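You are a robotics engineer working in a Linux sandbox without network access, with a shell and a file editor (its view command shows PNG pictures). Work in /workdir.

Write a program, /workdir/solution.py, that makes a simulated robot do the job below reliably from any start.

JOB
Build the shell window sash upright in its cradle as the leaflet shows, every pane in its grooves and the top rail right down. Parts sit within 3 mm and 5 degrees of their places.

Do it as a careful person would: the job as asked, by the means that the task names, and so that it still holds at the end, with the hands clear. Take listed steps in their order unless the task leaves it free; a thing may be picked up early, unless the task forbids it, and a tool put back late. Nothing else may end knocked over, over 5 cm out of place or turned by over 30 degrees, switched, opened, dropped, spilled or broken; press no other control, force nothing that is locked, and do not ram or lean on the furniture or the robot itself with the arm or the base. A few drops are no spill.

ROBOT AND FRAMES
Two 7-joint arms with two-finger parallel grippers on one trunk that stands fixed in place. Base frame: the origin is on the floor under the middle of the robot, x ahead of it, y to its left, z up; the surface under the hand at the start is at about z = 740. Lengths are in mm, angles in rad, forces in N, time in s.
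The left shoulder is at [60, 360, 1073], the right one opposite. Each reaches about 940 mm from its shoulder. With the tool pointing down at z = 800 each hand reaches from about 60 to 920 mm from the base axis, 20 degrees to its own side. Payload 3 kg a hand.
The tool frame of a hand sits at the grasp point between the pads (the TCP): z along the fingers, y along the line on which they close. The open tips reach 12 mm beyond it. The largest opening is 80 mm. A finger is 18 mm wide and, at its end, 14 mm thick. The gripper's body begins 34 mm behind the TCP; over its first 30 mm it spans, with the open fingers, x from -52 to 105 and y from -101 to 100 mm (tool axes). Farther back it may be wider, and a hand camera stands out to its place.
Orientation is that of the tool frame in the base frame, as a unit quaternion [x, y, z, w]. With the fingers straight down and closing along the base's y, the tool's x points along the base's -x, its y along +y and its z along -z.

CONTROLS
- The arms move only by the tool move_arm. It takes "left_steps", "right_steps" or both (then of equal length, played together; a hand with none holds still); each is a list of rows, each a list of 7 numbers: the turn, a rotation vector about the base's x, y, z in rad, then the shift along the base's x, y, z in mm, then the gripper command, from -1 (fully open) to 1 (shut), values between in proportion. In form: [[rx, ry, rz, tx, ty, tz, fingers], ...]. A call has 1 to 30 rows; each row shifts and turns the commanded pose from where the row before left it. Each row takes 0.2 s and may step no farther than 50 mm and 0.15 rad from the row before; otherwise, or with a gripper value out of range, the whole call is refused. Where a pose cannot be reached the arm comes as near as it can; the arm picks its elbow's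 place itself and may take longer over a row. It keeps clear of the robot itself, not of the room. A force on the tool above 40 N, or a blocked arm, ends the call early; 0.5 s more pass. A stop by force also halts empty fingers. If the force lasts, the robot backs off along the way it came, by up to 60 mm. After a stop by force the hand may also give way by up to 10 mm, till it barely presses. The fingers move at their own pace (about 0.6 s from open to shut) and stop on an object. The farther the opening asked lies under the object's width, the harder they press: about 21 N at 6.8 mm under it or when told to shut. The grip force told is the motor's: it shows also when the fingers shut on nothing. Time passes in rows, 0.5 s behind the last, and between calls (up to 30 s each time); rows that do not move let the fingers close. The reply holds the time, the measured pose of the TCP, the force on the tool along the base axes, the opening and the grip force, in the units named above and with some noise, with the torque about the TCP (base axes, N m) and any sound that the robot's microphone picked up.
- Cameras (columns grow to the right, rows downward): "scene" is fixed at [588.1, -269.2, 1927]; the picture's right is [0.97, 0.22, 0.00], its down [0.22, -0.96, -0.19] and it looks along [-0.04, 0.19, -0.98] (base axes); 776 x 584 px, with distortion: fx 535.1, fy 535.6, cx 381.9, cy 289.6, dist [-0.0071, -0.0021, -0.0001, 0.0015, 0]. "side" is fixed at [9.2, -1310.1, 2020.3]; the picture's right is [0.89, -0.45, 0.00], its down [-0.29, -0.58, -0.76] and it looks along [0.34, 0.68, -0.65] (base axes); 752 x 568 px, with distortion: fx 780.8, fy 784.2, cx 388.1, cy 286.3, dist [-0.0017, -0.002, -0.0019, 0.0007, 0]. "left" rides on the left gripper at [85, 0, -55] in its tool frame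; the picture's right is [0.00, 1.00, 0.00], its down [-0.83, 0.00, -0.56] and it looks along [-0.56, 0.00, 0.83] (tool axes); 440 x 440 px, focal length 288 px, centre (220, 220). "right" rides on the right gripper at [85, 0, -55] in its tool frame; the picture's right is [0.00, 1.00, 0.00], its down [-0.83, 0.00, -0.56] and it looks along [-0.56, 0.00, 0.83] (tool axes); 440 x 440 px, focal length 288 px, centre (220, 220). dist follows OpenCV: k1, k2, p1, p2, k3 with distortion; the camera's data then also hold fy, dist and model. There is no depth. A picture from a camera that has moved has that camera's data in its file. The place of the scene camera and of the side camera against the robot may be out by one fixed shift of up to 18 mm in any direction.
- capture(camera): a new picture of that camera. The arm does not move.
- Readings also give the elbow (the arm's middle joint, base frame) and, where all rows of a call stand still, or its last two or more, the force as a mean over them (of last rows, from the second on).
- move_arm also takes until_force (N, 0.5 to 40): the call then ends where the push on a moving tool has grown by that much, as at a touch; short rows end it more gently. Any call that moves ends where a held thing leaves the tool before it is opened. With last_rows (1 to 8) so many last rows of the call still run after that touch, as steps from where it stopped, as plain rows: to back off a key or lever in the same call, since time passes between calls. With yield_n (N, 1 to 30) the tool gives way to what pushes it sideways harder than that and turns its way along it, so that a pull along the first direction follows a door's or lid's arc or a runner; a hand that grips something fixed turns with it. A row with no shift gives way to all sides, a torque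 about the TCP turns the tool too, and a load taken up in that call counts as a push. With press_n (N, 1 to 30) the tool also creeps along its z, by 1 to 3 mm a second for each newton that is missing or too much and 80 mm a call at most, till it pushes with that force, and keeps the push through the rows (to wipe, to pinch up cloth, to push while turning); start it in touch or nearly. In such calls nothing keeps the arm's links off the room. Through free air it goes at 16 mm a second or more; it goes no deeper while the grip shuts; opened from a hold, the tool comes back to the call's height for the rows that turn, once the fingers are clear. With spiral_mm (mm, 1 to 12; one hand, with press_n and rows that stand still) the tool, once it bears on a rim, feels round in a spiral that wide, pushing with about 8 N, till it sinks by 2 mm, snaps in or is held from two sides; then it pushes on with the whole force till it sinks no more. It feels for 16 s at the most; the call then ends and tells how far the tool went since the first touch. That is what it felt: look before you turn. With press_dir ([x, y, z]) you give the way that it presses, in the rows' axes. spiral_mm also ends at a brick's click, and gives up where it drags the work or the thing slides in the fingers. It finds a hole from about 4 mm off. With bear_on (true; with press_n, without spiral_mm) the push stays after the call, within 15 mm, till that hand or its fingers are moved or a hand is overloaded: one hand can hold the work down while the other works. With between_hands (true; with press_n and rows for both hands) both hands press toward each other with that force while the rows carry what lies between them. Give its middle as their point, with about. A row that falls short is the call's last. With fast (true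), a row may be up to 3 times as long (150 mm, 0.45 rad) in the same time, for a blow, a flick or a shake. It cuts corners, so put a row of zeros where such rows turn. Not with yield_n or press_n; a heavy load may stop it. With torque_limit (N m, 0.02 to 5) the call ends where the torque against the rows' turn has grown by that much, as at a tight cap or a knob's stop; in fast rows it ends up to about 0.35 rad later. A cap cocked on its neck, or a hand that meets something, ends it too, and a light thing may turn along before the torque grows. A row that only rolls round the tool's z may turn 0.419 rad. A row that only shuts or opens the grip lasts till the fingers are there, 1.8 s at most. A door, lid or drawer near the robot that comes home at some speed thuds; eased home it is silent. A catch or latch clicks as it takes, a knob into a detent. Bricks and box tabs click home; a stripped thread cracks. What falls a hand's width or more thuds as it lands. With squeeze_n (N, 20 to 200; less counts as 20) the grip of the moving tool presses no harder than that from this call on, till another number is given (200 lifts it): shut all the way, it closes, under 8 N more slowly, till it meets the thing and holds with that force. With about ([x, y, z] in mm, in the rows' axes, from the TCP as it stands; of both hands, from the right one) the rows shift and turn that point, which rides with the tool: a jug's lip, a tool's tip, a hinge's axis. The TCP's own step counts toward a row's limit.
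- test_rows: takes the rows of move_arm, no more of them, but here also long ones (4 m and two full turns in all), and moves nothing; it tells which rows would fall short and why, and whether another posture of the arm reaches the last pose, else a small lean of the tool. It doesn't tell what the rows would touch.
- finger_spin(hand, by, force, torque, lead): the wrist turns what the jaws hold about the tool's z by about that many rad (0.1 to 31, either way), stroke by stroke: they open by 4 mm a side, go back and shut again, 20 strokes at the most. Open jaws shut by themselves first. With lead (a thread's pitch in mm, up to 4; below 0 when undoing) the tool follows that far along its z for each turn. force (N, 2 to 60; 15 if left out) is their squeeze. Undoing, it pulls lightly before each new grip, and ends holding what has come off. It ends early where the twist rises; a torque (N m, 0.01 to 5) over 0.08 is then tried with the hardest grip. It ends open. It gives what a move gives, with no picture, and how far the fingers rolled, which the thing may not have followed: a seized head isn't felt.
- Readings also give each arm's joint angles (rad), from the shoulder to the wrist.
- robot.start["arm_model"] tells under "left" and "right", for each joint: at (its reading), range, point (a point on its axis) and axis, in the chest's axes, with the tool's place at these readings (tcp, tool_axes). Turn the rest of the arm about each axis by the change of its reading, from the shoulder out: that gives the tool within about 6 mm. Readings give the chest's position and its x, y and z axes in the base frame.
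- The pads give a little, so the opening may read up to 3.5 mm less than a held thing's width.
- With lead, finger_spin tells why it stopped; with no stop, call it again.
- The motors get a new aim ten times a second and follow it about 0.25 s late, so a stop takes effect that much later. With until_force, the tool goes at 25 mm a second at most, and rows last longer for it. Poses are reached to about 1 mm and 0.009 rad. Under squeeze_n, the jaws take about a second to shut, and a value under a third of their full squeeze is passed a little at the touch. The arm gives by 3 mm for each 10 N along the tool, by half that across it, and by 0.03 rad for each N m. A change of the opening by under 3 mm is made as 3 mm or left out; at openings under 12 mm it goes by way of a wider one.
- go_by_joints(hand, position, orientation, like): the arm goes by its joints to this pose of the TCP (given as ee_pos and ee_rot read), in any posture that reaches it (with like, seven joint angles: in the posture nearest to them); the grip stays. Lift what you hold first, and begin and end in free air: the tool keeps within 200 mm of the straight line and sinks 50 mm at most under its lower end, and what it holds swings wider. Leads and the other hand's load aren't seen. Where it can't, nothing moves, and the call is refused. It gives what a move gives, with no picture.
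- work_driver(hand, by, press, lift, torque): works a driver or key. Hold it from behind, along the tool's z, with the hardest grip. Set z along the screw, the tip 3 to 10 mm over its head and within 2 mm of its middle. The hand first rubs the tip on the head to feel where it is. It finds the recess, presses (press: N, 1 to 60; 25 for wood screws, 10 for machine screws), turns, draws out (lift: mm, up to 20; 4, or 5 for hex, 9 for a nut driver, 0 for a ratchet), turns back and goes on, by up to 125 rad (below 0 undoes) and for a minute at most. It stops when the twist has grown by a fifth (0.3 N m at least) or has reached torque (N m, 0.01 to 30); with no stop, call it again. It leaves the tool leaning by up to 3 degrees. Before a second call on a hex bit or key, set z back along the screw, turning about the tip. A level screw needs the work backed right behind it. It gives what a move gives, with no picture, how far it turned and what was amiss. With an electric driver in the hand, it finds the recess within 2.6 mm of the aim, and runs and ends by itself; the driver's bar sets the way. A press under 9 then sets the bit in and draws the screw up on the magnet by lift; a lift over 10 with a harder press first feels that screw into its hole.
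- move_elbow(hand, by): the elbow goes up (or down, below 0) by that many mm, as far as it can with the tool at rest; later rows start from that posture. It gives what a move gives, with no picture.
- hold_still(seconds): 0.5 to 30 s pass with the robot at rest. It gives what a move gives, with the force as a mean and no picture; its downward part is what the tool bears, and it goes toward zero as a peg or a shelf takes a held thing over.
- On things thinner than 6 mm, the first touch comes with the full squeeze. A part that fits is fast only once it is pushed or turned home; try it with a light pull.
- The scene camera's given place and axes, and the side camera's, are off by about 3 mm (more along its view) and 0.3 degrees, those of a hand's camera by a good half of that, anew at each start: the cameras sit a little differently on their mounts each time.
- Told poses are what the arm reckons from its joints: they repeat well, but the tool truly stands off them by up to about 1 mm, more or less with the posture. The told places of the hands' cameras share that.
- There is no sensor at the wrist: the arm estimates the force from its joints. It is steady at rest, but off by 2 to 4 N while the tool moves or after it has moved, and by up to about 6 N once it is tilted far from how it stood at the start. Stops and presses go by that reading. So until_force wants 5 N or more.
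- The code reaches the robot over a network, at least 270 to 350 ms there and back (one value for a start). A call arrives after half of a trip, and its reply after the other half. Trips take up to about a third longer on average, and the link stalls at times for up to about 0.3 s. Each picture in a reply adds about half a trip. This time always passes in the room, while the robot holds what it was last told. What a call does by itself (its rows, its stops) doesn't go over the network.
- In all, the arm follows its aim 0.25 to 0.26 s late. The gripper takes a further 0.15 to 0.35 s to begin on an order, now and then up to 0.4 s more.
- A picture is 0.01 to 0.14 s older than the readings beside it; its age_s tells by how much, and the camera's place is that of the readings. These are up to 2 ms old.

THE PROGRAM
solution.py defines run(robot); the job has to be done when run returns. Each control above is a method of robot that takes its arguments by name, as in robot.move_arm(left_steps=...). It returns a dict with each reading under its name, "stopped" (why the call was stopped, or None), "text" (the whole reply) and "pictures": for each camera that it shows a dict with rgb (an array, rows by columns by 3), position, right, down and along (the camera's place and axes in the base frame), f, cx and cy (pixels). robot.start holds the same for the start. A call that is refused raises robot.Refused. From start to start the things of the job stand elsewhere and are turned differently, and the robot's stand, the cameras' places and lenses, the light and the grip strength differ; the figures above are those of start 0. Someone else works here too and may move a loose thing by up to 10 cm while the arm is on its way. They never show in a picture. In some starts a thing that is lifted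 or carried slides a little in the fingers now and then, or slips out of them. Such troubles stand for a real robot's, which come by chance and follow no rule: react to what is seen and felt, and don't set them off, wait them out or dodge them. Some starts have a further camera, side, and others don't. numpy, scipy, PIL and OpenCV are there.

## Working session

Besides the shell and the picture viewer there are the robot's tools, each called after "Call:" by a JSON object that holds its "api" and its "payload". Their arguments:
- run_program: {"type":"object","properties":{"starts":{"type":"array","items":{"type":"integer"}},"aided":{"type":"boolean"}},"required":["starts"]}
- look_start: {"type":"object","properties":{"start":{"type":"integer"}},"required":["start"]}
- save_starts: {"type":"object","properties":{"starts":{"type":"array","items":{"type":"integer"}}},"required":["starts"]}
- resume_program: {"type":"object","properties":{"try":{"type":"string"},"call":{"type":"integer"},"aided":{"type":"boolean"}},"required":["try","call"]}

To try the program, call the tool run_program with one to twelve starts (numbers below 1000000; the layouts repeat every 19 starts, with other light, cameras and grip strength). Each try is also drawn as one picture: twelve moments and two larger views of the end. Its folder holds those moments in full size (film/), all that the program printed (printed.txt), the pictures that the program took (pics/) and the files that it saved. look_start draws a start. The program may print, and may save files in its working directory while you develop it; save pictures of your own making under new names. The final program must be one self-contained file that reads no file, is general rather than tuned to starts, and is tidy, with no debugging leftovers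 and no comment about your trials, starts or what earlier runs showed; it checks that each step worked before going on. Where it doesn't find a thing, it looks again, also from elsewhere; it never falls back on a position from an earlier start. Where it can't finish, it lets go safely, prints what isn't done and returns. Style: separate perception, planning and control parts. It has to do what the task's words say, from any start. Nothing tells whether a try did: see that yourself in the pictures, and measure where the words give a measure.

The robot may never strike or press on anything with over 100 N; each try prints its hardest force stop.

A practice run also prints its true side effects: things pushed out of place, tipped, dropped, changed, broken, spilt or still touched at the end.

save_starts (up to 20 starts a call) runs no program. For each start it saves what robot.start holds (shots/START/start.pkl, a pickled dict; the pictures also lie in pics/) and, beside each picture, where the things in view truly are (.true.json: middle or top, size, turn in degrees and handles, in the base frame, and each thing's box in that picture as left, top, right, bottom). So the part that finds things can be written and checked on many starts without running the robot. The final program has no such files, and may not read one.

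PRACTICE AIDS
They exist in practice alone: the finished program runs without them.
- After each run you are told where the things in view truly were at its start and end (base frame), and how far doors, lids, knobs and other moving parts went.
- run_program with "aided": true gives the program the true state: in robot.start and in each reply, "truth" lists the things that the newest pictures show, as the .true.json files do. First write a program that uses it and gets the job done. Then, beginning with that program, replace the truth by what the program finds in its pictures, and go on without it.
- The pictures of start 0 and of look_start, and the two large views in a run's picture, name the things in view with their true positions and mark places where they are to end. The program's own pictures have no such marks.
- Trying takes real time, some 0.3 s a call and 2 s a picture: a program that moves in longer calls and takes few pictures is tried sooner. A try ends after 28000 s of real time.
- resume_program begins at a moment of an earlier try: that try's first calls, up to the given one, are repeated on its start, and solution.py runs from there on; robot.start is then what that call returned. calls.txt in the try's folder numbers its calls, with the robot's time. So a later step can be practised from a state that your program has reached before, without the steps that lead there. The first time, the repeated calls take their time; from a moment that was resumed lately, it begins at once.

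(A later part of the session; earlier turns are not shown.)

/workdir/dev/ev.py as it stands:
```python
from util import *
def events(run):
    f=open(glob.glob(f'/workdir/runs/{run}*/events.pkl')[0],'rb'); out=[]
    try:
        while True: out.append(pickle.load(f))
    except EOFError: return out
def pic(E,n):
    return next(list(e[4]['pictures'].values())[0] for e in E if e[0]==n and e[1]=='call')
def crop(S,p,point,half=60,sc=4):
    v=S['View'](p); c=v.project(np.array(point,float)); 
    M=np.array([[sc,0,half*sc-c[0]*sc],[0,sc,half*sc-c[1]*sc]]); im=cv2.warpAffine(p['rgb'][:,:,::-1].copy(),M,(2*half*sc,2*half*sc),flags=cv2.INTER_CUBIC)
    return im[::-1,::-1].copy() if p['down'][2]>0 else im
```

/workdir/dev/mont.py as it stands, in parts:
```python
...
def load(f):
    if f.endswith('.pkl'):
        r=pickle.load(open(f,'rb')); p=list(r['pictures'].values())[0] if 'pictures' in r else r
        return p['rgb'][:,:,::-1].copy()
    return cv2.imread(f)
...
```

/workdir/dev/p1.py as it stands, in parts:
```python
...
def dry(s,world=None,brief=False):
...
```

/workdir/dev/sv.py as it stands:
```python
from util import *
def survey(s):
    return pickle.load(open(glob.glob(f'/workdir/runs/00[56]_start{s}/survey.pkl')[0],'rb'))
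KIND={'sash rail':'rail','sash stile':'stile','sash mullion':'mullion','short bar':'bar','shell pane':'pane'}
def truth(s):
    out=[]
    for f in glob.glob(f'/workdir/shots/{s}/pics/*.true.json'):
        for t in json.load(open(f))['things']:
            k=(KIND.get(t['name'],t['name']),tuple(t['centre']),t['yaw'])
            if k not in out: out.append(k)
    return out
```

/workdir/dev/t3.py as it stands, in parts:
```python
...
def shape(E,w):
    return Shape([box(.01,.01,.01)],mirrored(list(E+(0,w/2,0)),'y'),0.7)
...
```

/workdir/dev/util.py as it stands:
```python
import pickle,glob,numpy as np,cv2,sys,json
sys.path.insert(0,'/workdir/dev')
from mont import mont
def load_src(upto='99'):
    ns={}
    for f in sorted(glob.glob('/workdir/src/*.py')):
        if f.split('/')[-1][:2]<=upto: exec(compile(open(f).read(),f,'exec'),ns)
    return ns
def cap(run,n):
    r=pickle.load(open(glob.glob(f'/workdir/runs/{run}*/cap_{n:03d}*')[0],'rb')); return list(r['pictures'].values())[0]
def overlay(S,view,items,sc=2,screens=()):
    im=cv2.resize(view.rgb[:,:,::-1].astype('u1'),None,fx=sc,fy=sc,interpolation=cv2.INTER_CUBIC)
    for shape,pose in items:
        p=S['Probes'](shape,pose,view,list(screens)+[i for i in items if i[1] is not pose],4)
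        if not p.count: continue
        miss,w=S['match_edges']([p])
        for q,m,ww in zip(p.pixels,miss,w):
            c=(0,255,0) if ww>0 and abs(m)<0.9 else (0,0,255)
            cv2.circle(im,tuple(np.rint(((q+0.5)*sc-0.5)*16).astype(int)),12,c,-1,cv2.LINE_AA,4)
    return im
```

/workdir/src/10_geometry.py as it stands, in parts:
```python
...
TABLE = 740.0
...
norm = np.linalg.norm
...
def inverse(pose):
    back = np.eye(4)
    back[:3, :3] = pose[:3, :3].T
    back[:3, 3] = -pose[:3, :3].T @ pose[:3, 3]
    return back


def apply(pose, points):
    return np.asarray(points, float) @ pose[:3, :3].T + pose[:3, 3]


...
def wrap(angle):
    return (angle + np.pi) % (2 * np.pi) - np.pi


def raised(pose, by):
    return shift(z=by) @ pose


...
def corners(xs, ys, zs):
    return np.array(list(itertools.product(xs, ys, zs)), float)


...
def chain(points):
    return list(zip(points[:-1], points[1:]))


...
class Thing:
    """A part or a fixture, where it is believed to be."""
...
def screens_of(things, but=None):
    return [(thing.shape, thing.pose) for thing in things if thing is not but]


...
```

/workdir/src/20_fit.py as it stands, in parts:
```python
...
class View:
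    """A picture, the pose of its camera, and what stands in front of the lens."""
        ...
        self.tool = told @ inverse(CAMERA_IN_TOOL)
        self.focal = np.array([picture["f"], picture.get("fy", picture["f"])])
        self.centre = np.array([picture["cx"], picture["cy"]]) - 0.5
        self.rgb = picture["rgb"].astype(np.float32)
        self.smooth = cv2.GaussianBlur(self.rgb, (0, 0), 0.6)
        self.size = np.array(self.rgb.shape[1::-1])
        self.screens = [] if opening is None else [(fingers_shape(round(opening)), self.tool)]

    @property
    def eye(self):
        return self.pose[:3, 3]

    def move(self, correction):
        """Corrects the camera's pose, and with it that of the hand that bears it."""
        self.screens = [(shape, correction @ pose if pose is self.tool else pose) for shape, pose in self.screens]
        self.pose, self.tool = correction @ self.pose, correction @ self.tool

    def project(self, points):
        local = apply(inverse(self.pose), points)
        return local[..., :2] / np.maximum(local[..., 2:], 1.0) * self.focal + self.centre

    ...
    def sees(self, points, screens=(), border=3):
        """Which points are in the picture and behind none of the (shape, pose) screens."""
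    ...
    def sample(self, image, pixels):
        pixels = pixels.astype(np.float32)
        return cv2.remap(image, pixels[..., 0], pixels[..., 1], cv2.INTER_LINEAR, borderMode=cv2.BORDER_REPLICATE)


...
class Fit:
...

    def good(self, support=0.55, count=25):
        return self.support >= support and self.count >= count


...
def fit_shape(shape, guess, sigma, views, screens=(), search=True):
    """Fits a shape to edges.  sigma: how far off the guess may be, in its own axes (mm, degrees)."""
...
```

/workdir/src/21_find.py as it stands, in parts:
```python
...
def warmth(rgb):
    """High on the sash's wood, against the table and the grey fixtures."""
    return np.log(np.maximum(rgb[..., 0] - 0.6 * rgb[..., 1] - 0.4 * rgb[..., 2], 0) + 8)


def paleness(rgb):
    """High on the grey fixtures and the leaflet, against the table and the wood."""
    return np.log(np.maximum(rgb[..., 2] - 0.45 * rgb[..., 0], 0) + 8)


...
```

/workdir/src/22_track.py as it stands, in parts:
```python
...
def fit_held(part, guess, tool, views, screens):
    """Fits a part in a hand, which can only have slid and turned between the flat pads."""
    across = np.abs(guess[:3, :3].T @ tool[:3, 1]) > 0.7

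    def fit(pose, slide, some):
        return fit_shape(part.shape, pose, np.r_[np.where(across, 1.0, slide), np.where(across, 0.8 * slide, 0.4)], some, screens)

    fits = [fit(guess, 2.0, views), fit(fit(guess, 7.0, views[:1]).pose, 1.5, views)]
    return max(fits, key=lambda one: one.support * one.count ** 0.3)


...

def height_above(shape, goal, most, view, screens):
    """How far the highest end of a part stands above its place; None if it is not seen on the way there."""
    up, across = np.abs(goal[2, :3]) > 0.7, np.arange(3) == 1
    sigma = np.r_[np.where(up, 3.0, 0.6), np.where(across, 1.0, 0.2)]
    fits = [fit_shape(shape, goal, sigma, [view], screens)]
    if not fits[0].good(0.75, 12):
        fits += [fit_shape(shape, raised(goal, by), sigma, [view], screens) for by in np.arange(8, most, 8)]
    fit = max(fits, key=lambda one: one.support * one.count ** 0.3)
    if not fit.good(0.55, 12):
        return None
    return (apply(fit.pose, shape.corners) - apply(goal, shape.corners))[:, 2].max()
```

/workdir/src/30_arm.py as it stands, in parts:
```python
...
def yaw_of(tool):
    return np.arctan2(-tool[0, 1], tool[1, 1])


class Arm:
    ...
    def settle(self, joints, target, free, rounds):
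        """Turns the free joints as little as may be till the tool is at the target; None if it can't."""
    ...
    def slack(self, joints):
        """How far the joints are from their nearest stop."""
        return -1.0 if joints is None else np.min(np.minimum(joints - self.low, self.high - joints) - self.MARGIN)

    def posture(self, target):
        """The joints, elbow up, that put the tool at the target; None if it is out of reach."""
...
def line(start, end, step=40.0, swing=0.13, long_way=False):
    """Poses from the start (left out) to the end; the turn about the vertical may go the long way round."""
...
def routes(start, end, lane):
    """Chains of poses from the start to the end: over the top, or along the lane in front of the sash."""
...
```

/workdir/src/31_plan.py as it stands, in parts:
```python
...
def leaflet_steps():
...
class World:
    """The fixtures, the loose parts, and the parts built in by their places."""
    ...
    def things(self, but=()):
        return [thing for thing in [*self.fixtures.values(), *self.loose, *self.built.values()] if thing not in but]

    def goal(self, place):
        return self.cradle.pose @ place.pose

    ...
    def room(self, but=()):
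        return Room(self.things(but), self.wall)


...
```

View /workdir/v/a.png

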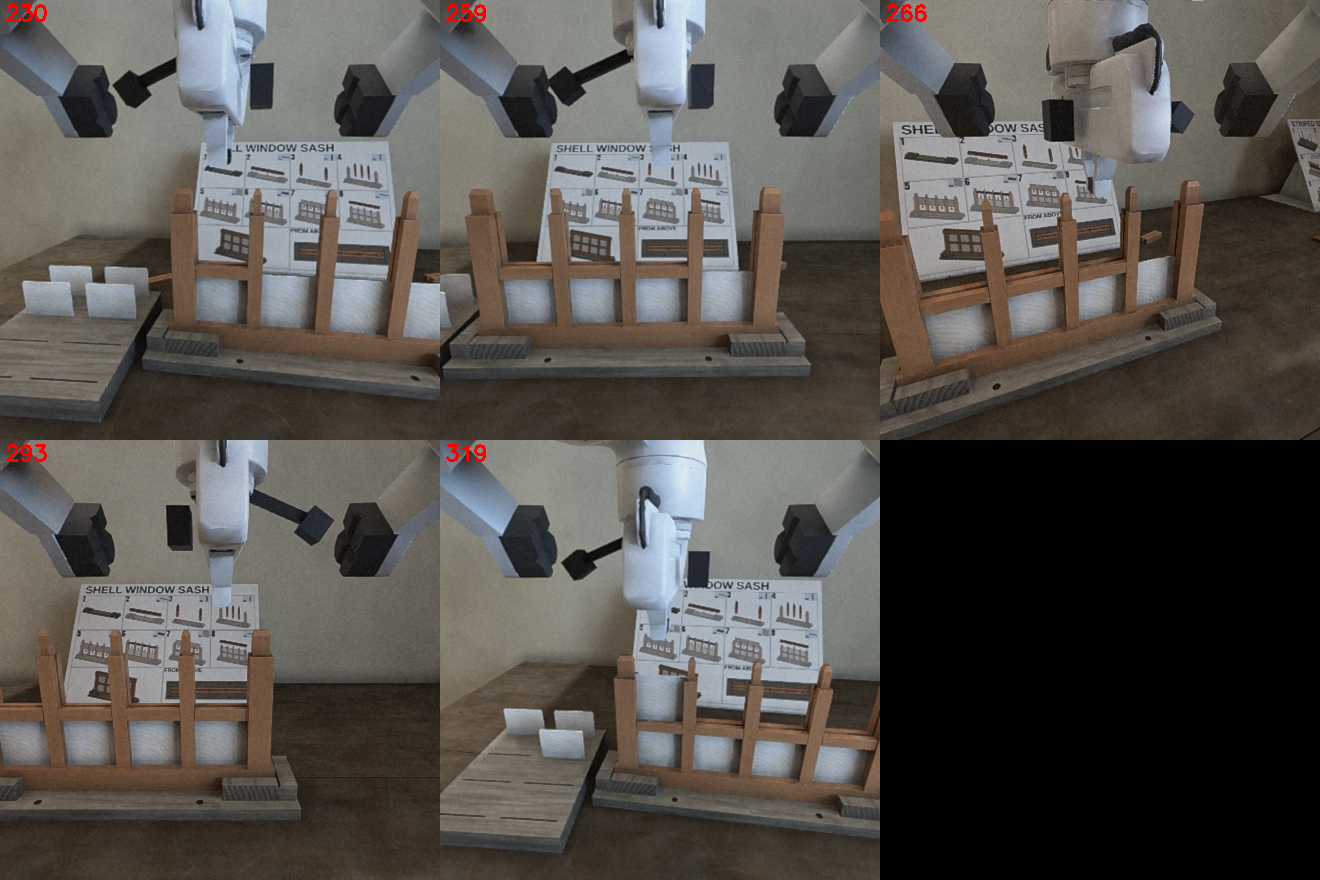

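```bash
cd /workdir/dev && cat > h2.py <<'E'
from ev import *
import re
S=load_src(); globals().update(S); E=events('008')
np.set_printoptions(precision=2,suppress=True,linewidth=220)
log=open('/workdir/runs/008_start4/log.txt').read()
places={p.name:p for st in leaflet_steps() for p in st}
states=[(e[0],e[2]) for e in E if e[1]=='state']
for n,name in re.findall(r'\[(\d+) t\d+\]  height ([a-z 0-9]+?) [-\dN]\S*\n',log):
    n=int(n); st=[s for k,s in states if k<n][-1]
    w=World({k:Thing(k,p) for k,p in st['fixtures'].items()},[])
    for b in st['built']+[name]: w.built[places[b]]=Thing(places[b].kind,w.goal(places[b]))
    vp=[e for e in E if e[1]=='fit' and e[0]==n and e[2]=='height_above']
    try: v=View(pic(E,n))
    except Exception: continue
    if vp: v.pose=vp[0][6][0]
    else:
        al=[e for e in E if e[1]=='fit' and e[0]==n and e[2]=='align_view']
        if not al: continue
        e=al[0]; v.pose=e[4]@inverse(e[5])@e[6][0]
    part=w.built[places[name]]
    if part.kind not in('pane','bar'): continue
    scr=screens_of(w.things(),part)
    ref=np.vstack([apply(t.pose,t.shape.skin) for t in w.built.values() if t.kind in('stile','mullion')]); ref=ref[v.sees(ref,screens_of(w.things()))]
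    rc=v.sample(v.smooth,v.project(ref)[None])[0]
    print(n,name,'ref',np.median(rc,0),np.percentile(warmth(rc),[10,50,90]))
    for h in (0,4,8,16,30):
        pose=raised(part.pose,h)
        pts=apply(pose,corners(np.linspace(-24,24,13),(0,),np.linspace(-30,30,16))) if part.kind=='pane' else apply(pose,np.vstack([corners(np.linspace(-26,26,14),(-10,10),np.linspace(-5.5,5.5,5))]))
        pts=pts[v.sees(pts,scr+[(part.shape,pose)]*(part.kind=='bar'))]
        c=v.sample(v.smooth,v.project(pts)[None])[0]
        print('   ',h,len(pts),np.median(c,0),'warm',np.percentile(warmth(c),[5,20,50,80]),'pale',np.percentile(paleness(c),[5,20,50,80,95])) if h in(0,8) or n in(319,162) else 0
E
python h2.py
```

```text
162 lower pane 1 ref [104.65  83.02  66.2 ] [2.66 3.48 3.69]
    0 195 [127.55 134.68 143.25] warm [2.08 2.08 2.08 2.08] pale [3.55 4.3  4.52 4.64 4.67]
    4 208 [126.37 132.98 138.64] warm [2.08 2.08 2.08 2.08] pale [3.56 4.31 4.5  4.64 4.67]
    8 208 [128.66 135.42 142.62] warm [2.08 2.08 2.08 2.08] pale [3.57 4.37 4.52 4.64 4.67]
    16 208 [132.41 139.67 147.  ] warm [2.08 2.08 2.08 2.08] pale [3.56 4.38 4.56 4.64 4.67]
    30 208 [131.73 137.83 144.79] warm [2.08 2.08 2.08 2.39] pale [3.39 3.8  4.54 4.64 4.67]
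166 lower pane 1 ref [114.94  92.06  74.36] [2.53 3.53 3.78]
    0 195 [140.28 151.13 157.49] warm [2.08 2.08 2.08 2.08] pale [3.69 4.42 4.63 4.74 4.77]
    8 208 [143.   151.35 158.25] warm [2.08 2.08 2.08 2.08] pale [3.7  4.49 4.62 4.74 4.77]
186 lower pane 2 ref [107.85  81.86  63.12] [3.06 3.64 3.84]
    0 195 [139.65 141.28 144.21] warm [2.08 2.08 2.08 2.47] pale [3.45 4.24 4.5  4.6  4.66]
    8 208 [139.64 141.18 143.93] warm [2.08 2.08 2.08 2.4 ] pale [3.46 4.32 4.49 4.6  4.66]
201 lower pane 3 ref [117.37  94.32  76.87] [2.55 3.6  3.79]
    0 195 [155.64 165.63 175.33] warm [2.08 2.08 2.08 2.08] pale [3.67 4.46 4.72 4.85 4.9 ]
    8 208 [153.72 163.11 172.22] warm [2.08 2.08 2.08 2.17] pale [3.08 4.22 4.71 4.85 4.9 ]
216 lower pane 4 ref [116.3   94.6   76.63] [2.08 3.45 3.75]
    0 195 [149.17 158.93 168.79] warm [2.08 2.08 2.08 2.08] pale [3.68 4.46 4.7  4.79 4.85]
    8 208 [147.42 156.69 165.06] warm [2.08 2.08 2.08 2.08] pale [3.22 4.16 4.68 4.78 4.85]
230 short bar 1 ref [108.46  86.83  70.23] [2.59 3.5  3.72]
    0 70 [110.9   86.46  68.18] warm [3.43 3.63 3.71 3.73] pale [3.14 3.19 3.25 3.32 3.62]
    8 70 [110.08  84.62  66.5 ] warm [3.04 3.35 3.67 3.73] pale [2.58 3.11 3.21 3.37 4.02]
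245 short bar 2 ref [116.27  94.6   77.6 ] [2.71 3.58 3.8 ]
    0 70 [123.93  99.4   79.57] warm [3.34 3.66 3.73 3.75] pale [3.34 3.39 3.44 3.52 3.88]
    8 70 [122.9   99.25  79.65] warm [2.88 3.42 3.7  3.75] pale [2.92 3.32 3.44 3.53 4.07]
259 short bar 3 ref [112.12  90.47  73.82] [2.53 3.52 3.75]
    0 70 [120.63  95.46  76.2 ] warm [3.33 3.65 3.73 3.76] pale [3.28 3.33 3.38 3.45 3.85]
    8 70 [118.48  93.75  73.9 ] warm [2.9  3.31 3.69 3.74] pale [2.99 3.29 3.37 3.55 4.14]
266 short bar 3 ref [103.63  79.6   60.96] [2.99 3.68 3.86]
    0 70 [118.05  88.49  68.27] warm [3.46 3.78 3.83 3.86] pale [3.   3.05 3.11 3.2  3.72]
    8 70 [115.43  83.79  62.45] warm [3.48 3.64 3.83 3.89] pale [2.09 2.78 2.99 3.08 3.14]
293 short bar 4 ref [108.75  82.92  64.34] [2.73 3.59 3.84]
    0 70 [114.85  87.17  67.47] warm [3.56 3.64 3.78 3.81] pale [3.   3.06 3.15 3.29 3.47]
    8 70 [114.15  87.3   67.29] warm [3.22 3.4  3.74 3.81] pale [2.36 2.74 3.15 3.38 3.77]
319 upper pane 1 ref [109.26  87.72  70.13] [2.46 3.48 3.76]
    0 195 [143.65 153.42 164.45] warm [2.08 2.08 2.08 2.08] pale [3.71 4.47 4.68 4.73 4.77]
    4 208 [143.4  153.36 164.41] warm [2.08 2.08 2.08 2.08] pale [3.72 4.41 4.68 4.73 4.77]
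    8 208 [145.08 155.05 165.46] warm [2.08 2.08 2.08 2.08] pale [3.67 4.4  4.68 4.73 4.77]
    16 208 [147.97 158.52 168.56] warm [2.08 2.08 2.08 2.08] pale [3.63 4.35 4.7  4.74 4.77]
    30 208 [149.63 159.01 168.61] warm [2.08 2.08 2.08 2.08] pale [3.67 4.38 4.69 4.74 4.77]
326 upper pane 1 ref [121.74  97.63  78.27] [2.08 3.59 3.81]
    0 195 [158.01 168.05 179.13] warm [2.08 2.08 2.08 2.08] pale [4.   4.55 4.75 4.81 4.85]
    8 208 [158.87 169.22 179.34] warm [2.08 2.08 2.08 2.08] pale [3.76 4.48 4.75 4.81 4.84]
340 upper pane 2 ref [107.85  87.03  70.73] [2.09 3.46 3.75]
    0 195 [145.52 156.49 169.1 ] warm [2.08 2.08 2.08 2.08] pale [3.72 4.46 4.7  4.79 4.84]
    8 208 [146.52 157.83 170.41] warm [2.08 2.08 2.08 2.08] pale [3.82 4.44 4.71 4.79 4.84]
347 upper pane 2 ref [115.    92.27  74.54] [2.08 3.59 3.79]
    0 195 [156.01 164.91 176.41] warm [2.08 2.08 2.08 2.08] pale [3.88 4.51 4.74 4.82 4.87]
    8 208 [156.96 166.48 177.51] warm [2.08 2.08 2.08 2.08] pale [3.85 4.45 4.74 4.82 4.87]
361 upper pane 3 ref [113.74  91.68  74.53] [2.08 3.47 3.76]
    0 195 [158.21 170.15 181.49] warm [2.08 2.08 2.08 2.08] pale [3.87 4.65 4.77 4.81 4.85]
    8 208 [159.04 171.21 182.95] warm [2.08 2.08 2.08 2.08] pale [3.95 4.62 4.77 4.81 4.84]
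368 upper pane 3 ref [97.83 74.63 56.95] [2.76 3.57 3.79]
    0 195 [143.92 146.76 150.67] warm [2.08 2.08 2.08 2.08] pale [3.54 4.38 4.55 4.6  4.64]
    8 208 [143.82 146.53 150.59] warm [2.08 2.08 2.08 2.08] pale [3.58 4.39 4.54 4.59 4.63]
384 upper pane 4 ref [118.54  97.6   79.32] [2.08 3.35 3.77]
    0 195 [161.14 172.48 182.91] warm [2.08 2.08 2.08 2.08] pale [3.84 4.58 4.78 4.88 4.92]
    8 208 [161.71 173.06 183.85] warm [2.08 2.08 2.08 2.08] pale [3.92 4.54 4.78 4.88 4.92]
391 upper pane 4 ref [99.95 78.17 61.49] [2.83 3.53 3.83]
    0 181 [155.92 158.48 160.62] warm [2.08 2.08 2.08 2.08] pale [3.7  4.38 4.6  4.7  4.76]
    8 195 [153.88 156.12 157.8 ] warm [2.08 2.08 2.08 2.39] pale [3.46 3.9  4.58 4.7  4.76]
```

```bash
cd /workdir/dev && cat > h3.py <<'E'
from ev import *
import re
S=load_src(); globals().update(S); E=events(sys.argv[1])
np.set_printoptions(precision=2,suppress=True,linewidth=220)
log=open(glob.glob(f'/workdir/runs/{sys.argv[1]}*/log.txt')[0]).read()
places={p.name:p for st in leaflet_steps() for p in st}
states=[(e[0],e[2]) for e in E if e[1]=='state']
def cases():
  for n,name in re.findall(r'\[(\d+) t\d+\]  height ([a-z 0-9]+?) [-\dN]\S*\n',log):
    n=int(n); st=[s for k,s in states if k<n][-1]
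    w=World({k:Thing(k,p) for k,p in st['fixtures'].items()},[])
    for b in st['built']+[name]: w.built[places[b]]=Thing(places[b].kind,w.goal(places[b]))
    try: v=View(pic(E,n))
    except Exception: continue
    al=[e for e in E if e[1]=='fit' and e[0]==n and e[2]=='align_view']
    if not al: continue
    e=al[0]; v.pose=e[4]@inverse(e[5])@e[6][0]
    yield n,name,w,v
if __name__=='__main__':
  for n,name,w,v in cases():
    if n<140: continue
    out=[]
    for pl in places.values():
        if pl.kind!='pane': continue
        pts=apply(w.goal(pl),corners(np.linspace(-22,22,12),(0,),np.linspace(-25,25,14)))
        pts=pts[v.sees(pts,screens_of(w.things(),w.built.get(pl)))]
        if len(pts)<60: out.append('    -     '); continue
        p=paleness(v.sample(v.smooth,v.project(pts)[None])[0])
        out.append(f"{'*' if pl in w.built else ' '}{np.median(p):.1f}/{np.mean(np.abs(p-np.median(p))<0.25):.2f} ")
    print(n,''.join(out))
E
python h3.py 008
```

```text
148  2.8/0.86  2.8/0.80  2.9/0.79  3.0/0.78  3.5/0.61  4.2/0.35  4.5/0.66  4.5/0.66 
162 *4.5/0.86  3.0/0.91  3.1/0.96  3.2/0.91  4.1/0.32  4.5/0.60  4.3/0.29  3.9/0.39 
166 *4.6/0.88  3.1/0.91  3.3/0.95  3.3/0.92  4.2/0.29  4.6/0.60  4.4/0.30  4.0/0.35 
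186 *4.4/0.85 *4.5/0.80  3.0/0.96  3.0/0.86  4.0/0.25  4.4/0.39  4.2/0.30  3.8/0.43 
201 *4.6/0.85 *4.7/0.81 *4.7/0.80  3.2/0.96  3.0/0.51  4.0/0.22  4.6/0.45  4.1/0.08 
216 *4.6/0.88 *4.7/0.82 *4.7/0.80 *4.7/0.82  3.1/0.60  4.6/0.66  4.7/0.73  4.5/0.43 
230 *4.5/0.82 *4.6/0.83 *4.7/0.81 *4.7/1.00  4.6/0.60  4.7/0.73  4.4/0.15     -     
245 *4.6/0.83 *4.7/0.79 *4.8/0.80 *4.8/0.82  4.7/0.70  4.8/0.76  4.4/0.11  4.0/0.38 
259 *4.6/0.82 *4.6/0.78 *4.7/0.76 *4.7/0.83  3.5/0.43  4.2/0.29  4.3/0.20  4.3/0.24 
266 *4.4/0.88 *4.5/0.81 *4.5/0.82 *4.5/0.82  4.0/0.10  4.5/0.54  3.6/0.17  2.8/0.76 
293 *4.3/0.81 *4.4/0.74 *4.5/0.76 *4.5/0.76  3.3/0.36  4.4/0.69  4.5/0.74  4.3/0.10 
319 *4.6/0.85 *4.7/0.81 *4.7/0.82 *4.7/0.81 *4.7/0.84  4.5/0.23  3.6/0.32  3.1/0.92 
326 *4.6/0.88 *4.7/0.83 *4.7/0.81 *4.8/1.00 *4.7/0.85  3.4/0.22  3.6/0.25     -     
340 *4.6/0.88 *4.6/0.82 *4.7/0.82 *4.7/0.84 *4.7/0.86 *4.7/0.83  4.4/0.11  3.1/0.70 
347 *4.6/0.87 *4.6/0.83 *4.7/0.85 *4.7/0.82 *4.7/0.81 *4.7/0.83  3.5/0.15  3.6/0.18 
361 *4.6/0.88 *4.6/0.81 *4.7/0.81 *4.7/0.83 *4.7/0.81 *4.7/0.83 *4.8/0.88  4.2/0.16 
368 *4.3/0.87 *4.4/0.79 *4.4/0.81 *4.5/0.81 *4.4/0.81 *4.5/0.86 *4.5/0.89  2.8/0.76 
384 *4.6/0.84 *4.7/0.81 *4.7/0.81 *4.7/0.83 *4.6/0.82 *4.8/0.85 *4.8/0.85 *4.8/0.83 
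391     -     *4.5/0.80 *4.5/0.81 *4.5/0.79     -     *4.6/0.87 *4.6/0.92 *4.6/0.82 
407 *4.4/0.88 *4.5/0.80 *4.5/0.85 *4.5/0.81 *4.4/0.80 *4.5/0.86 *4.6/0.90 *4.6/0.85 
```

```bash
cd /workdir/dev && cat > h4.py <<'E'
from h3 import *
ims=[]
for n,name,w,v in cases():
    if n not in (340,368): continue
    im=cv2.resize(v.rgb[:,:,::-1].astype('u1'),None,fx=4,fy=4,interpolation=cv2.INTER_CUBIC)
    for pl in places.values():
        if pl.kind!='pane': continue
        pts=apply(w.goal(pl),corners(np.linspace(-22,22,12),(0,),np.linspace(-25,25,14)))
        pts=pts[v.sees(pts,screens_of(w.things(),w.built.get(pl)))]
        p=paleness(v.sample(v.smooth,v.project(pts)[None])[0])
        for q,ok in zip(v.project(pts),np.abs(p-np.median(p))<0.25):
            cv2.circle(im,tuple(np.rint((q+.5)*4-.5).astype(int)),1,(0,160,0) if ok else (0,0,255),-1)
    c=(v.project(w.cradle.centre+(0,0,120))*4).astype(int)
    im=im[max(0,c[1]-330):c[1]+330][::-1,::-1]; ims.append(cv2.resize(im,None,fx=.8,fy=.8))
cv2.imwrite('/workdir/v/a.png',np.vstack(ims))
E
python h4.py 008
```

```text
(no output)
```

View /workdir/v/a.png

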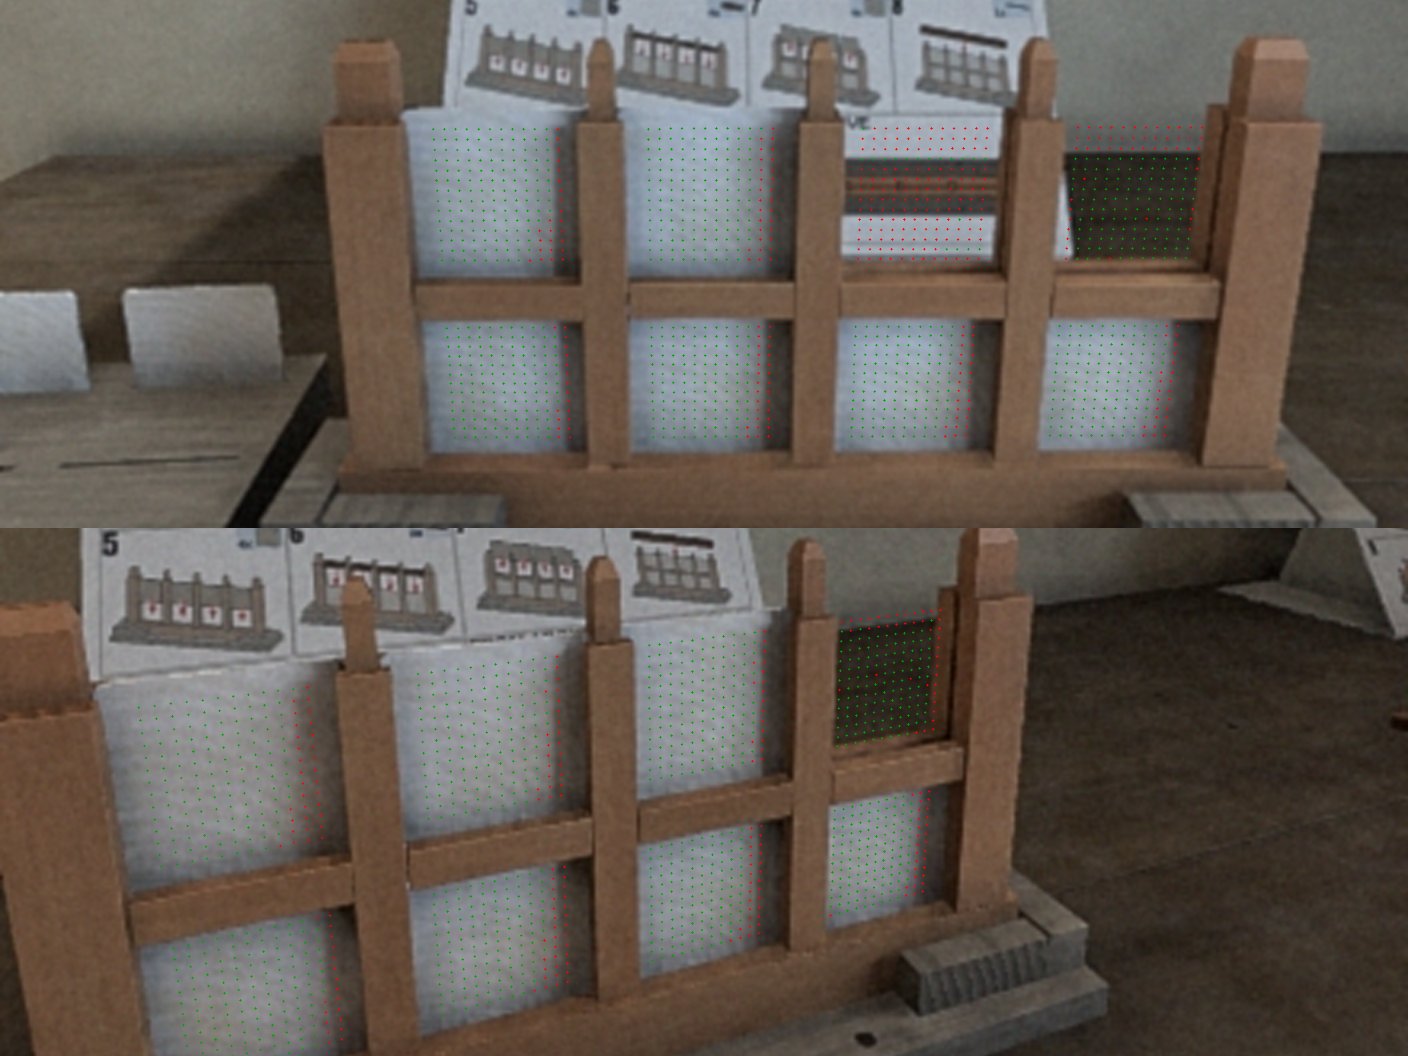

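```bash
cd /workdir && python - <<'E'
import re
p='src/22_track.py'; s=open(p).read()
i=s.index('def height_above')
s=s[:i]+'''def colours(view, points):
    return view.sample(view.smooth, view.project(points)[None])[0]


def likeness(part, pose, view, screens, wood):
    """How much of a pane's or a bar's face, were it at the pose, has its colour.  wood: the sash's colour."""
    if part.kind == "pane":
        points = corners(np.linspace(-20, 20, 9), (0,), np.linspace(-23, 23, 16))
    else:
        points = np.vstack([corners(np.linspace(-25, 25, 14), (-10, 10), np.linspace(-6, 6, 7)),
                            corners(np.linspace(-25, 25, 14), (-7, 7), (7,))])
    points = apply(pose, points)
    points = points[view.sees(points, screens + [(part.shape, pose)])]
    if len(points) < 30:
        return 0.0
    if part.kind == "bar":
        return np.mean(warmth(colours(view, points)) > warmth(wood) - 0.35)
    above, below = (paleness(colours(view, points + (0, 0, by))) for by in (2.5, -2.5))
    return np.mean((np.minimum(above, below) > paleness(wood) + 0.45) & (np.abs(above - below) < 0.2))


def height_by_colour(part, most, view, screens, wood):
    """About how far a pane or a bar stands above its place; None if it is not seen on the way there."""
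    heights = np.arange(0, most, 2.0)
    shares = np.array([likeness(part, raised(part.pose, by), view, screens, wood) for by in heights])
    return heights[np.argmax(shares > shares.max() - 0.1)] if shares.max() > 0.8 else None


def height_by_edges(part, heights, view, screens):
    """How far the highest end of a wooden part stands above its place; None if it is at none of the heights."""
    up, across = np.abs(part.pose[2, :3]) > 0.7, np.arange(3) == 1
    sigma = np.r_[np.where(up, 5.0 if up[0] else 2.5, 0.6), np.where(across, 1.0, 0.2)]
    best = None
    for by in heights:
        fit = fit_shape(part.shape, raised(part.pose, by), sigma, [view], screens)
        best = fit if best is None or fit.merit > best.merit else best
        if best.good(0.75, 12):
            break
    if not best.good(0.55, 12):
        return None
    return (apply(best.pose, part.shape.corners) - apply(part.pose, part.shape.corners))[:, 2].max()


def height_above(part, most, view, things):
    """How far a built part stands above its place; None if it is not seen on the way there."""
    screens = screens_of(things, part)
    if part.kind not in ("pane", "bar"):
        return height_by_edges(part, np.arange(0, most, 8.0), view, screens)
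    frame = np.vstack([apply(thing.pose, thing.shape.skin) for thing in things
                       if thing.kind in ("stile", "mullion") and thing.top > TABLE + 100])
    frame = frame[view.sees(frame, screens)]
    height = height_by_colour(part, most, view, screens, np.median(colours(view, frame), axis=0)) if len(frame) else None
    if height is None or part.kind == "pane":
        return height
    closer = height_by_edges(part, [height], view, screens)
    return height if closer is None or abs(closer - height) > 5 else closer
'''
s=s.replace("return max(fits, key=lambda one: one.support * one.count ** 0.3)","return max(fits, key=lambda one: one.merit)")
open(p,'w').write(s)
p='src/20_fit.py'; s=open(p).read()
s=s.replace('''    def good(self, support=0.55, count=25):''','''    @property
    def merit(self):
        return self.support * self.count ** 0.3

    def good(self, support=0.55, count=25):''')
open(p,'w').write(s)
E
cd dev; cat > h5.py <<'E'
from h3 import *
import time
for n,name,w,v in cases():
    out=[];t=time.time()
    for pl in places.values():
        if n<140 and pl not in w.built: continue
        if n>=140 and pl.kind not in('pane','bar'): continue
        part=w.built.get(pl) or Thing(pl.kind,w.goal(pl))
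        h=height_above(part,pl.entry+4 if pl in w.built else 1,v,w.things())
        out.append(('*' if pl in w.built else ' ')+('  - ' if h is None else f'{h:4.1f}'))
    print(n,' '.join(out),f'{time.time()-t:.1f}s')
E
python h5.py 008
```

```text
28 * 0.1 0.1s
64 * 0.2 * 0.9 0.1s
88 * 0.2 *  -  * 0.1 0.1s
106 *-0.0 * 0.5 *-0.6 * 0.5 0.3s
123 * 0.2 *-0.4 * 0.1 *-0.0 *-0.2 0.2s
148    -     -     -     -     -     -     -     -     -     -     -     -  0.3s
162 * 0.0    -     -     -     -     -     -     -     -     -     -     -  0.3s
166 * 0.0    -     -     -     -     -     -     -     -     -     -     -  0.3s
186 * 0.0 * 0.0    -     -     -     -     -     -     -     -     -     -  0.4s
201 * 0.0 * 0.0 * 0.0    -     -     -     -     -     -     -     -     -  0.5s
216 * 0.0 * 0.0 * 0.0 * 0.0    -     -     -     -     -     -     -     -  0.6s
230 * 0.0 * 0.0 * 0.0 * 0.0 *-0.5    -     -     -     -     -     -     -  0.7s
245 * 0.0 * 0.0 * 0.0 * 0.0 *-0.4 *-0.1    -     -     -     -     -     -  0.9s
259 * 0.0 * 0.0 * 0.0 * 0.0 *-0.4 * 0.0 *-0.3    -     -     -     -     -  1.1s
266 * 0.0 * 0.0 * 0.0 * 0.0 *-0.2 * 0.3 *-0.1    -     -     -     -     -  1.1s
293 * 0.0 * 0.0 * 0.0 * 0.0 *-0.0 *-0.0 *-0.2 *-0.3    -     -     -     -  1.2s
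319 * 2.0 * 0.0 * 0.0 * 2.0 *  -  * 0.3 * 0.0 *-0.2 * 0.0    -     -     -  1.3s
326 * 0.0 * 0.0 * 0.0 * 0.0 *  -  * 0.1 *-0.0 *-0.3 * 0.0    -     -     -  1.2s
340 * 0.0 * 0.0 * 0.0 * 0.0 *-0.3 * 0.5 * 0.8 *-0.2 * 0.0 * 0.0    -     -  1.5s
347 * 0.0 * 0.0 * 0.0 * 0.0 *  -  *-0.0 *-0.3 *-0.1 * 0.0 * 0.0    -     -  1.5s
361 * 0.0 * 0.0 * 0.0 * 0.0 *-0.4 *  -  *-0.0 *-0.2 * 0.0 * 0.0 * 0.0    -  1.6s
368 * 0.0 * 0.0 * 2.0 * 0.0 * 0.2 *-0.0 *-0.7 *-0.1 * 0.0 * 0.0 * 0.0    -  1.7s
384 * 0.0 *48.0 * 0.0 * 0.0 * 0.2 * 0.1 * 0.0 *-0.3 * 0.0 * 0.0 * 0.0 * 0.0 1.7s
391 *  -  * 0.0 * 0.0 * 0.0 *  -  * 0.0 *-0.2 * 0.1 *  -  * 0.0 * 0.0 * 0.0 1.4s
407 * 0.0 * 2.0 * 2.0 * 2.0 *-0.2 *-0.1 *-0.2 *-0.4 * 0.0 * 0.0 * 0.0 * 0.0 1.8s
```

```bash
cd /workdir/dev && cat draw.py; cat > r1.py <<'E'
import p1
from p1 import *
orig=S['find_route']
def dbg(arm,joints,start,end,room,bodies,lane):
    r=orig(arm,joints,start,end,room,bodies,lane)
    if r is None:
        print('start',start[:3,3],np.degrees(yaw_of(start)).round(),start[:3,2]*100,np.degrees(joints),'\nend',end[:3,3],np.degrees(yaw_of(end)).round(),end[:3,2]*100,np.degrees(arm.posture(end)))
        gap=lambda pose:min(room.gap(shape,pose@place) for shape,place in bodies)
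        print('gaps',gap(start),gap(end))
        for lw in(0,1):
          for pts in routes(start,end,lane)[::6]:
            poses=[p for a,b in chain(pts) if norm(a-b)>.01 for p in line(a,b,long_way=lw and abs(wrap(yaw_of(b)-yaw_of(a)))>.3)]
            g=np.array([gap(p) for p in poses]); q=joints; k=0
            for k,p in enumerate(poses):
                q2=arm.settle(q,p,slice(None),5)
                if arm.slack(q2)<0 or np.abs(q2-q).max()>.45: break
                q=q2
            print(lw,len(poses),'mingap',g[3:-3].min().round(),'track to',k+1,np.degrees(q),None if q2 is None else np.degrees(q2))
    return r
p1.find_route=dbg
S['leaflet_steps']
ls=leaflet_steps; p1.leaflet_steps=lambda:ls()[:2]
for s in map(int,sys.argv[1:]): dry(s)
E
python r1.py 5 7 2
```

```text
from p1 import *
def draw(world,label='',sc=0.5):
    im=np.full((int(800*sc),int(1400*sc),3),40,'u1')
    px=lambda P:np.c_[(700-P[:,1])*sc,(1050-P[:,0])*sc].astype('i4')
    for t in world.things():
        col={'cradle':(120,120,120),'rack':(120,120,120),'leaflet':(200,200,200),'pane':(255,255,255)}.get(t.kind,(60,140,230))
        for s in t.shape.solids: cv2.fillConvexPoly(im,cv2.convexHull(px(apply(t.pose,s))),col)
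    for x in range(300,1001,100): cv2.putText(im,str(x),(0,int((1050-x)*sc)),0,.35,(0,255,0))
    for y in range(-600,601,200): cv2.putText(im,str(y),(int((700-y)*sc),im.shape[0]-3),0,.35,(0,255,0))
    cv2.putText(im,label,(40,25),0,.8,(0,255,255),2); return im
if __name__=='__main__':
    mont([draw(load_world(int(s)),s,0.45) for s in sys.argv[1:]],'../v/a.png',3,1)
5 9s/9 bl:l0c3 s1:r45c2 FAIL stile 2
start [ 493. -389.  756.] 90.0 [ -0. -71. -71.] [ 60.  79.   0.  46.  59.  25. 101.] 
end [ 633. -256.  955.] -90.0 [  0. -71. -71.] [ 44.  50.   0.  69.  54.  39. -83.]
gaps 5.0 15.299999999999955
0 37 mingap -2.0 track to 4 [ 57.  83.  -6.  35.  49.  45. 103.] None
0 46 mingap 40.0 track to 12 [ 58.  65.  -9.  40.  39.  67. 103.] None
0 45 mingap 40.0 track to 9 [ 58.  64.  -8.  46.  44.  56. 105.] [ 56.  70.  -9.  34.  41.  64. 106.]
0 52 mingap 40.0 track to 7 [ 63.  52.  -7.  66.  54.  32. 111.] [ 64.  50.  -8.  66.  52.  35. 114.]
0 54 mingap 40.0 track to 7 [ 63.  52.  -7.  66.  54.  32. 111.] [ 64.  50.  -8.  66.  52.  35. 114.]
0 55 mingap 40.0 track to 7 [ 63.  51.  -7.  66.  54.  33. 112.] [ 64.  49.  -9.  65.  52.  36. 115.]
0 60 mingap 40.0 track to 7 [ 63.  51.  -7.  66.  54.  33. 112.] [ 64.  49.  -9.  65.  52.  36. 115.]
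1 37 mingap -11.0 track to 2 [ 62.  78.  -4.  49.  58.  22. 109.] [ 64.  77.  -8.  51.  56.  21. 117.]
1 46 mingap 40.0 track to 6 [ 63.  54.  -6.  65.  55.  31. 110.] [ 66.  53. -10.  67.  53.  29. 117.]
1 45 mingap 40.0 track to 5 [ 62.  58.  -4.  64.  57.  28. 106.] [ 64.  58.  -8.  65.  55.  27. 114.]
1 52 mingap 40.0 track to 7 [ 63.  52.  -7.  66.  54.  32. 111.] [ 64.  50.  -8.  66.  52.  35. 114.]
1 54 mingap 40.0 track to 7 [ 63.  52.  -7.  66.  54.  32. 111.] [ 64.  50.  -8.  66.  52.  35. 114.]
1 55 mingap 40.0 track to 7 [ 63.  51.  -7.  66.  54.  33. 112.] [ 64.  49.  -9.  65.  52.  36. 115.]
1 60 mingap 40.0 track to 7 [ 63.  51.  -7.  66.  54.  33. 112.] [ 64.  49.  -9.  65.  52.  36. 115.]
7 8s/5 bl:l0c9 s1:r45c2 >stile[ 493. -452.]:r0c0 s2:l45c4!R1
start [ 260. -520. 1080.] -0.0 [   0.    0. -100.] [-39. -58.   0. 164.   0.  74. -39.] 
end [ 436. -212.  831.] 176.0 [ 71.  -5. -71.] [  24.    7.    0.  155. -139.   30.  -17.]
gaps 40.0 40.0
0 30 mingap 40.0 track to 9 [-19. -49.   9. 168.  -4.  67. -59.] [-17. -47.  10. 169.  -5.  65. -61.]
0 40 mingap 40.0 track to 34 [   9.  -42.   13.  168.  -39.   15. -120.] [  -0.  -38.   20.  170.  -45.    7. -112.]
0 42 mingap 40.0 track to 36 [  11.  -43.   11.  167.  -38.   17. -121.] [   3.  -39.   18.  169.  -43.    9. -115.]
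0 46 mingap 40.0 track to 38 [  13.  -46.   11.  166.  -31.   21. -127.] [   7.  -43.   16.  169.  -35.   14. -122.]
0 48 mingap 40.0 track to 42 [   8.  -44.   14.  168.  -33.   16. -125.] [   0.  -40.   21.  170.  -37.    8. -119.]
0 50 mingap 40.0 track to 44 [  10.  -45.   13.  167.  -30.   19. -128.] [   3.  -41.   19.  170.  -34.   11. -123.]
0 53 mingap 40.0 track to 47 [  12.  -44.   11.  167.  -35.   19. -124.] [   4.  -40.   17.  169.  -40.   11. -118.]
1 31 mingap 40.0 track to 16 [-42. -40.  31. 168.  45.  65.  45.] [-41. -39.  33. 169.  50.  62.  49.]
1 41 mingap 40.0 track to 28 [-50. -84.  43. 163.  77.  84. 110.] [-49. -88.  46. 164.  80.  81. 117.]
1 43 mingap 40.0 track to 29 [-59. -86.  38. 156.  74.  94. 110.] [-58. -90.  40. 157.  77.  92. 117.]
1 47 mingap 40.0 track to 33 [-37. -64.  40. 160.  69.  62. 112.] [-36. -67.  43. 161.  72.  59. 119.]
1 49 mingap 40.0 track to 33 [-44. -63.  35. 152.  64.  74. 108.] [-44. -67.  37. 154.  66.  72. 114.]
1 51 mingap 40.0 track to 34 [-50. -64.  32. 144.  61.  83. 110.] [-50. -68.  33. 146.  63.  81. 116.]
1 54 mingap 40.0 track to 33 [-80. -68.  23. 120.  67. 119. 109.] [-80. -72.  23. 122.  69. 117. 115.]
2 3s/0 bl:l0c3 s1:r45c2!R0 >stile[ 443. -456.]:r0c1 s2:l45c3
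```

```bash
cd /workdir/dev && python - <<'E'
import pickle,numpy as np
np.set_printoptions(precision=2,suppress=True,linewidth=200)
st=pickle.load(open('/workdir/shots/0/start.pkl','rb'))
for s in('left','right'):
    m=st['arm_model'][s]; print(np.degrees(m['range']).T.round()); print(np.array(m['axis']).T); print(np.array(m['point']).T); print(m['at'], m['tcp'])
E
cat ik1.py | head -45; python draw.py 5 7 2 12 8 14
```

```text
[[-164.  -99. -164.    6. -164.  -33. -209.]
 [ 164.   99.  164.  174.  164.  179.  119.]]
[[ 0.    0.09  0.07  0.14 -0.8   0.14  0.  ]
 [ 0.    1.   -0.01  0.99  0.11  0.99 -0.  ]
 [-1.    0.   -1.    0.    0.59  0.    1.  ]]
[[ 60.   60.   38.4 119.9 475.6 475.6 562.7]
 [360.  360.  362.  350.4 300.5 300.5 288.3]
 [  0.    0.  315.3 320.9 162.  162.   54.9]]
[0.09407, -0.06877, 0.04712, 2.26771, 0.00332, 0.943, 0.13893] [562.6, 288.4, -45.1]
[[-164.  -99. -164.    6. -164.  -33. -209.]
 [ 164.   99.  164.  174.  164.  179.  119.]]
[[ 0.   -0.39 -0.05 -0.47  0.72 -0.47  0.  ]
 [ 0.    0.92 -0.02  0.88  0.38  0.89  0.  ]
 [ 1.    0.    1.   -0.   -0.58  0.   -1.  ]]
[[  60.    60.    44.8  117.6  437.3  437.3  515.2]
 [-360.  -360.  -366.3 -327.7 -159.  -159.  -118. ]
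 [   0.     0.   315.6  319.8  166.3  166.3   59.3]]
[0.39584, -0.05201, 0.0918, 2.23594, 0.00593, 0.95731, 0.48415] [515.2, -118.0, -40.7]
from sv import *
S=load_src(); globals().update(S)
class Arm:
    def __init__(s,start,h):
        m=start['arm_model'][h]; s.at=np.array(m['at']); s.axis=np.array(m['axis']); s.axis/=np.linalg.norm(s.axis,axis=1)[:,None]
        c=np.array(start['chest position']); s.point=np.array(m['point'])+c; s.range=np.array(m['range'])
        s.home=np.eye(4); s.home[:3,:3]=Rotation.from_matrix(np.array(m['tool_axes']).T).as_matrix(); s.home[:3,3]=m['tcp']+c
    def fk(s,q):
        T=np.eye(4); J=[]; P=[]
        for a,p,d in zip(s.axis,s.point,q-s.at):
            J.append(T[:3,:3]@a); P.append(apply(T,p))
            T=T@shift(*p)@turn(*(a*d))@shift(*-p)
        T=T@s.home; J=np.array(J); P=np.array(P)
        return T,np.vstack([np.cross(J,T[:3,3]-P).T/1000,J.T]),P
def track(arm,q,poses,W=np.ones(7),k=0,ref=None,sub=2):
    for a,b in zip(poses,poses[1:]):
      for j in range(1,sub+1):
        t=a@twist(difference(a,b)*j/sub)
        for it in range(3):
            T,J,_=arm.fk(q); e=np.r_[(t[:3,3]-T[:3,3])/1000,rotvec(t@inverse(T))]
            Ji=(J/W).T@np.linalg.inv((J/W)@J.T+1e-6*np.eye(6))
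            q=q+Ji@e
            if k and it==0: q=q+(np.eye(7)-Ji@J)@(k*(ref-q))
    return q
if __name__=='__main__':
  np.set_printoptions(precision=2,suppress=True,linewidth=200)
  for s in (0,2):
    st,log,pics=survey(s)
    for h in ('left','right'):
        arm=Arm(st,h); q=np.array(st[h+'_joint angles']); T0=arm.fk(q)[0]
        for hh,P,r in log:
            if hh!=h: continue
            q1=np.array(r[h+'_joint angles']); T1=arm.fk(q1)[0]
            # replay relative
            T=arm.fk(q)[0]; PP=[T]
            for a,b in zip(P,P[1:]):
                n=PP[-1].copy(); n[:3,:3]=b[:3,:3]@a[:3,:3].T@n[:3,:3]; n[:3,3]+=b[:3,3]-a[:3,3]; PP.append(n)
            q2=track(arm,q,PP)
            n=np.linalg.svd(arm.fk(q1)[1])[2][-1]; n*=np.sign(n[2])
            print(s,h[0],len(P),q1,'err',q2-q1,'n',n, 'SHORT' if 'out of reach' in r['text'] else '', np.round(np.linalg.norm(T1[:3,3]-r[h+'_ee_pos']),1))
            q=q1
```

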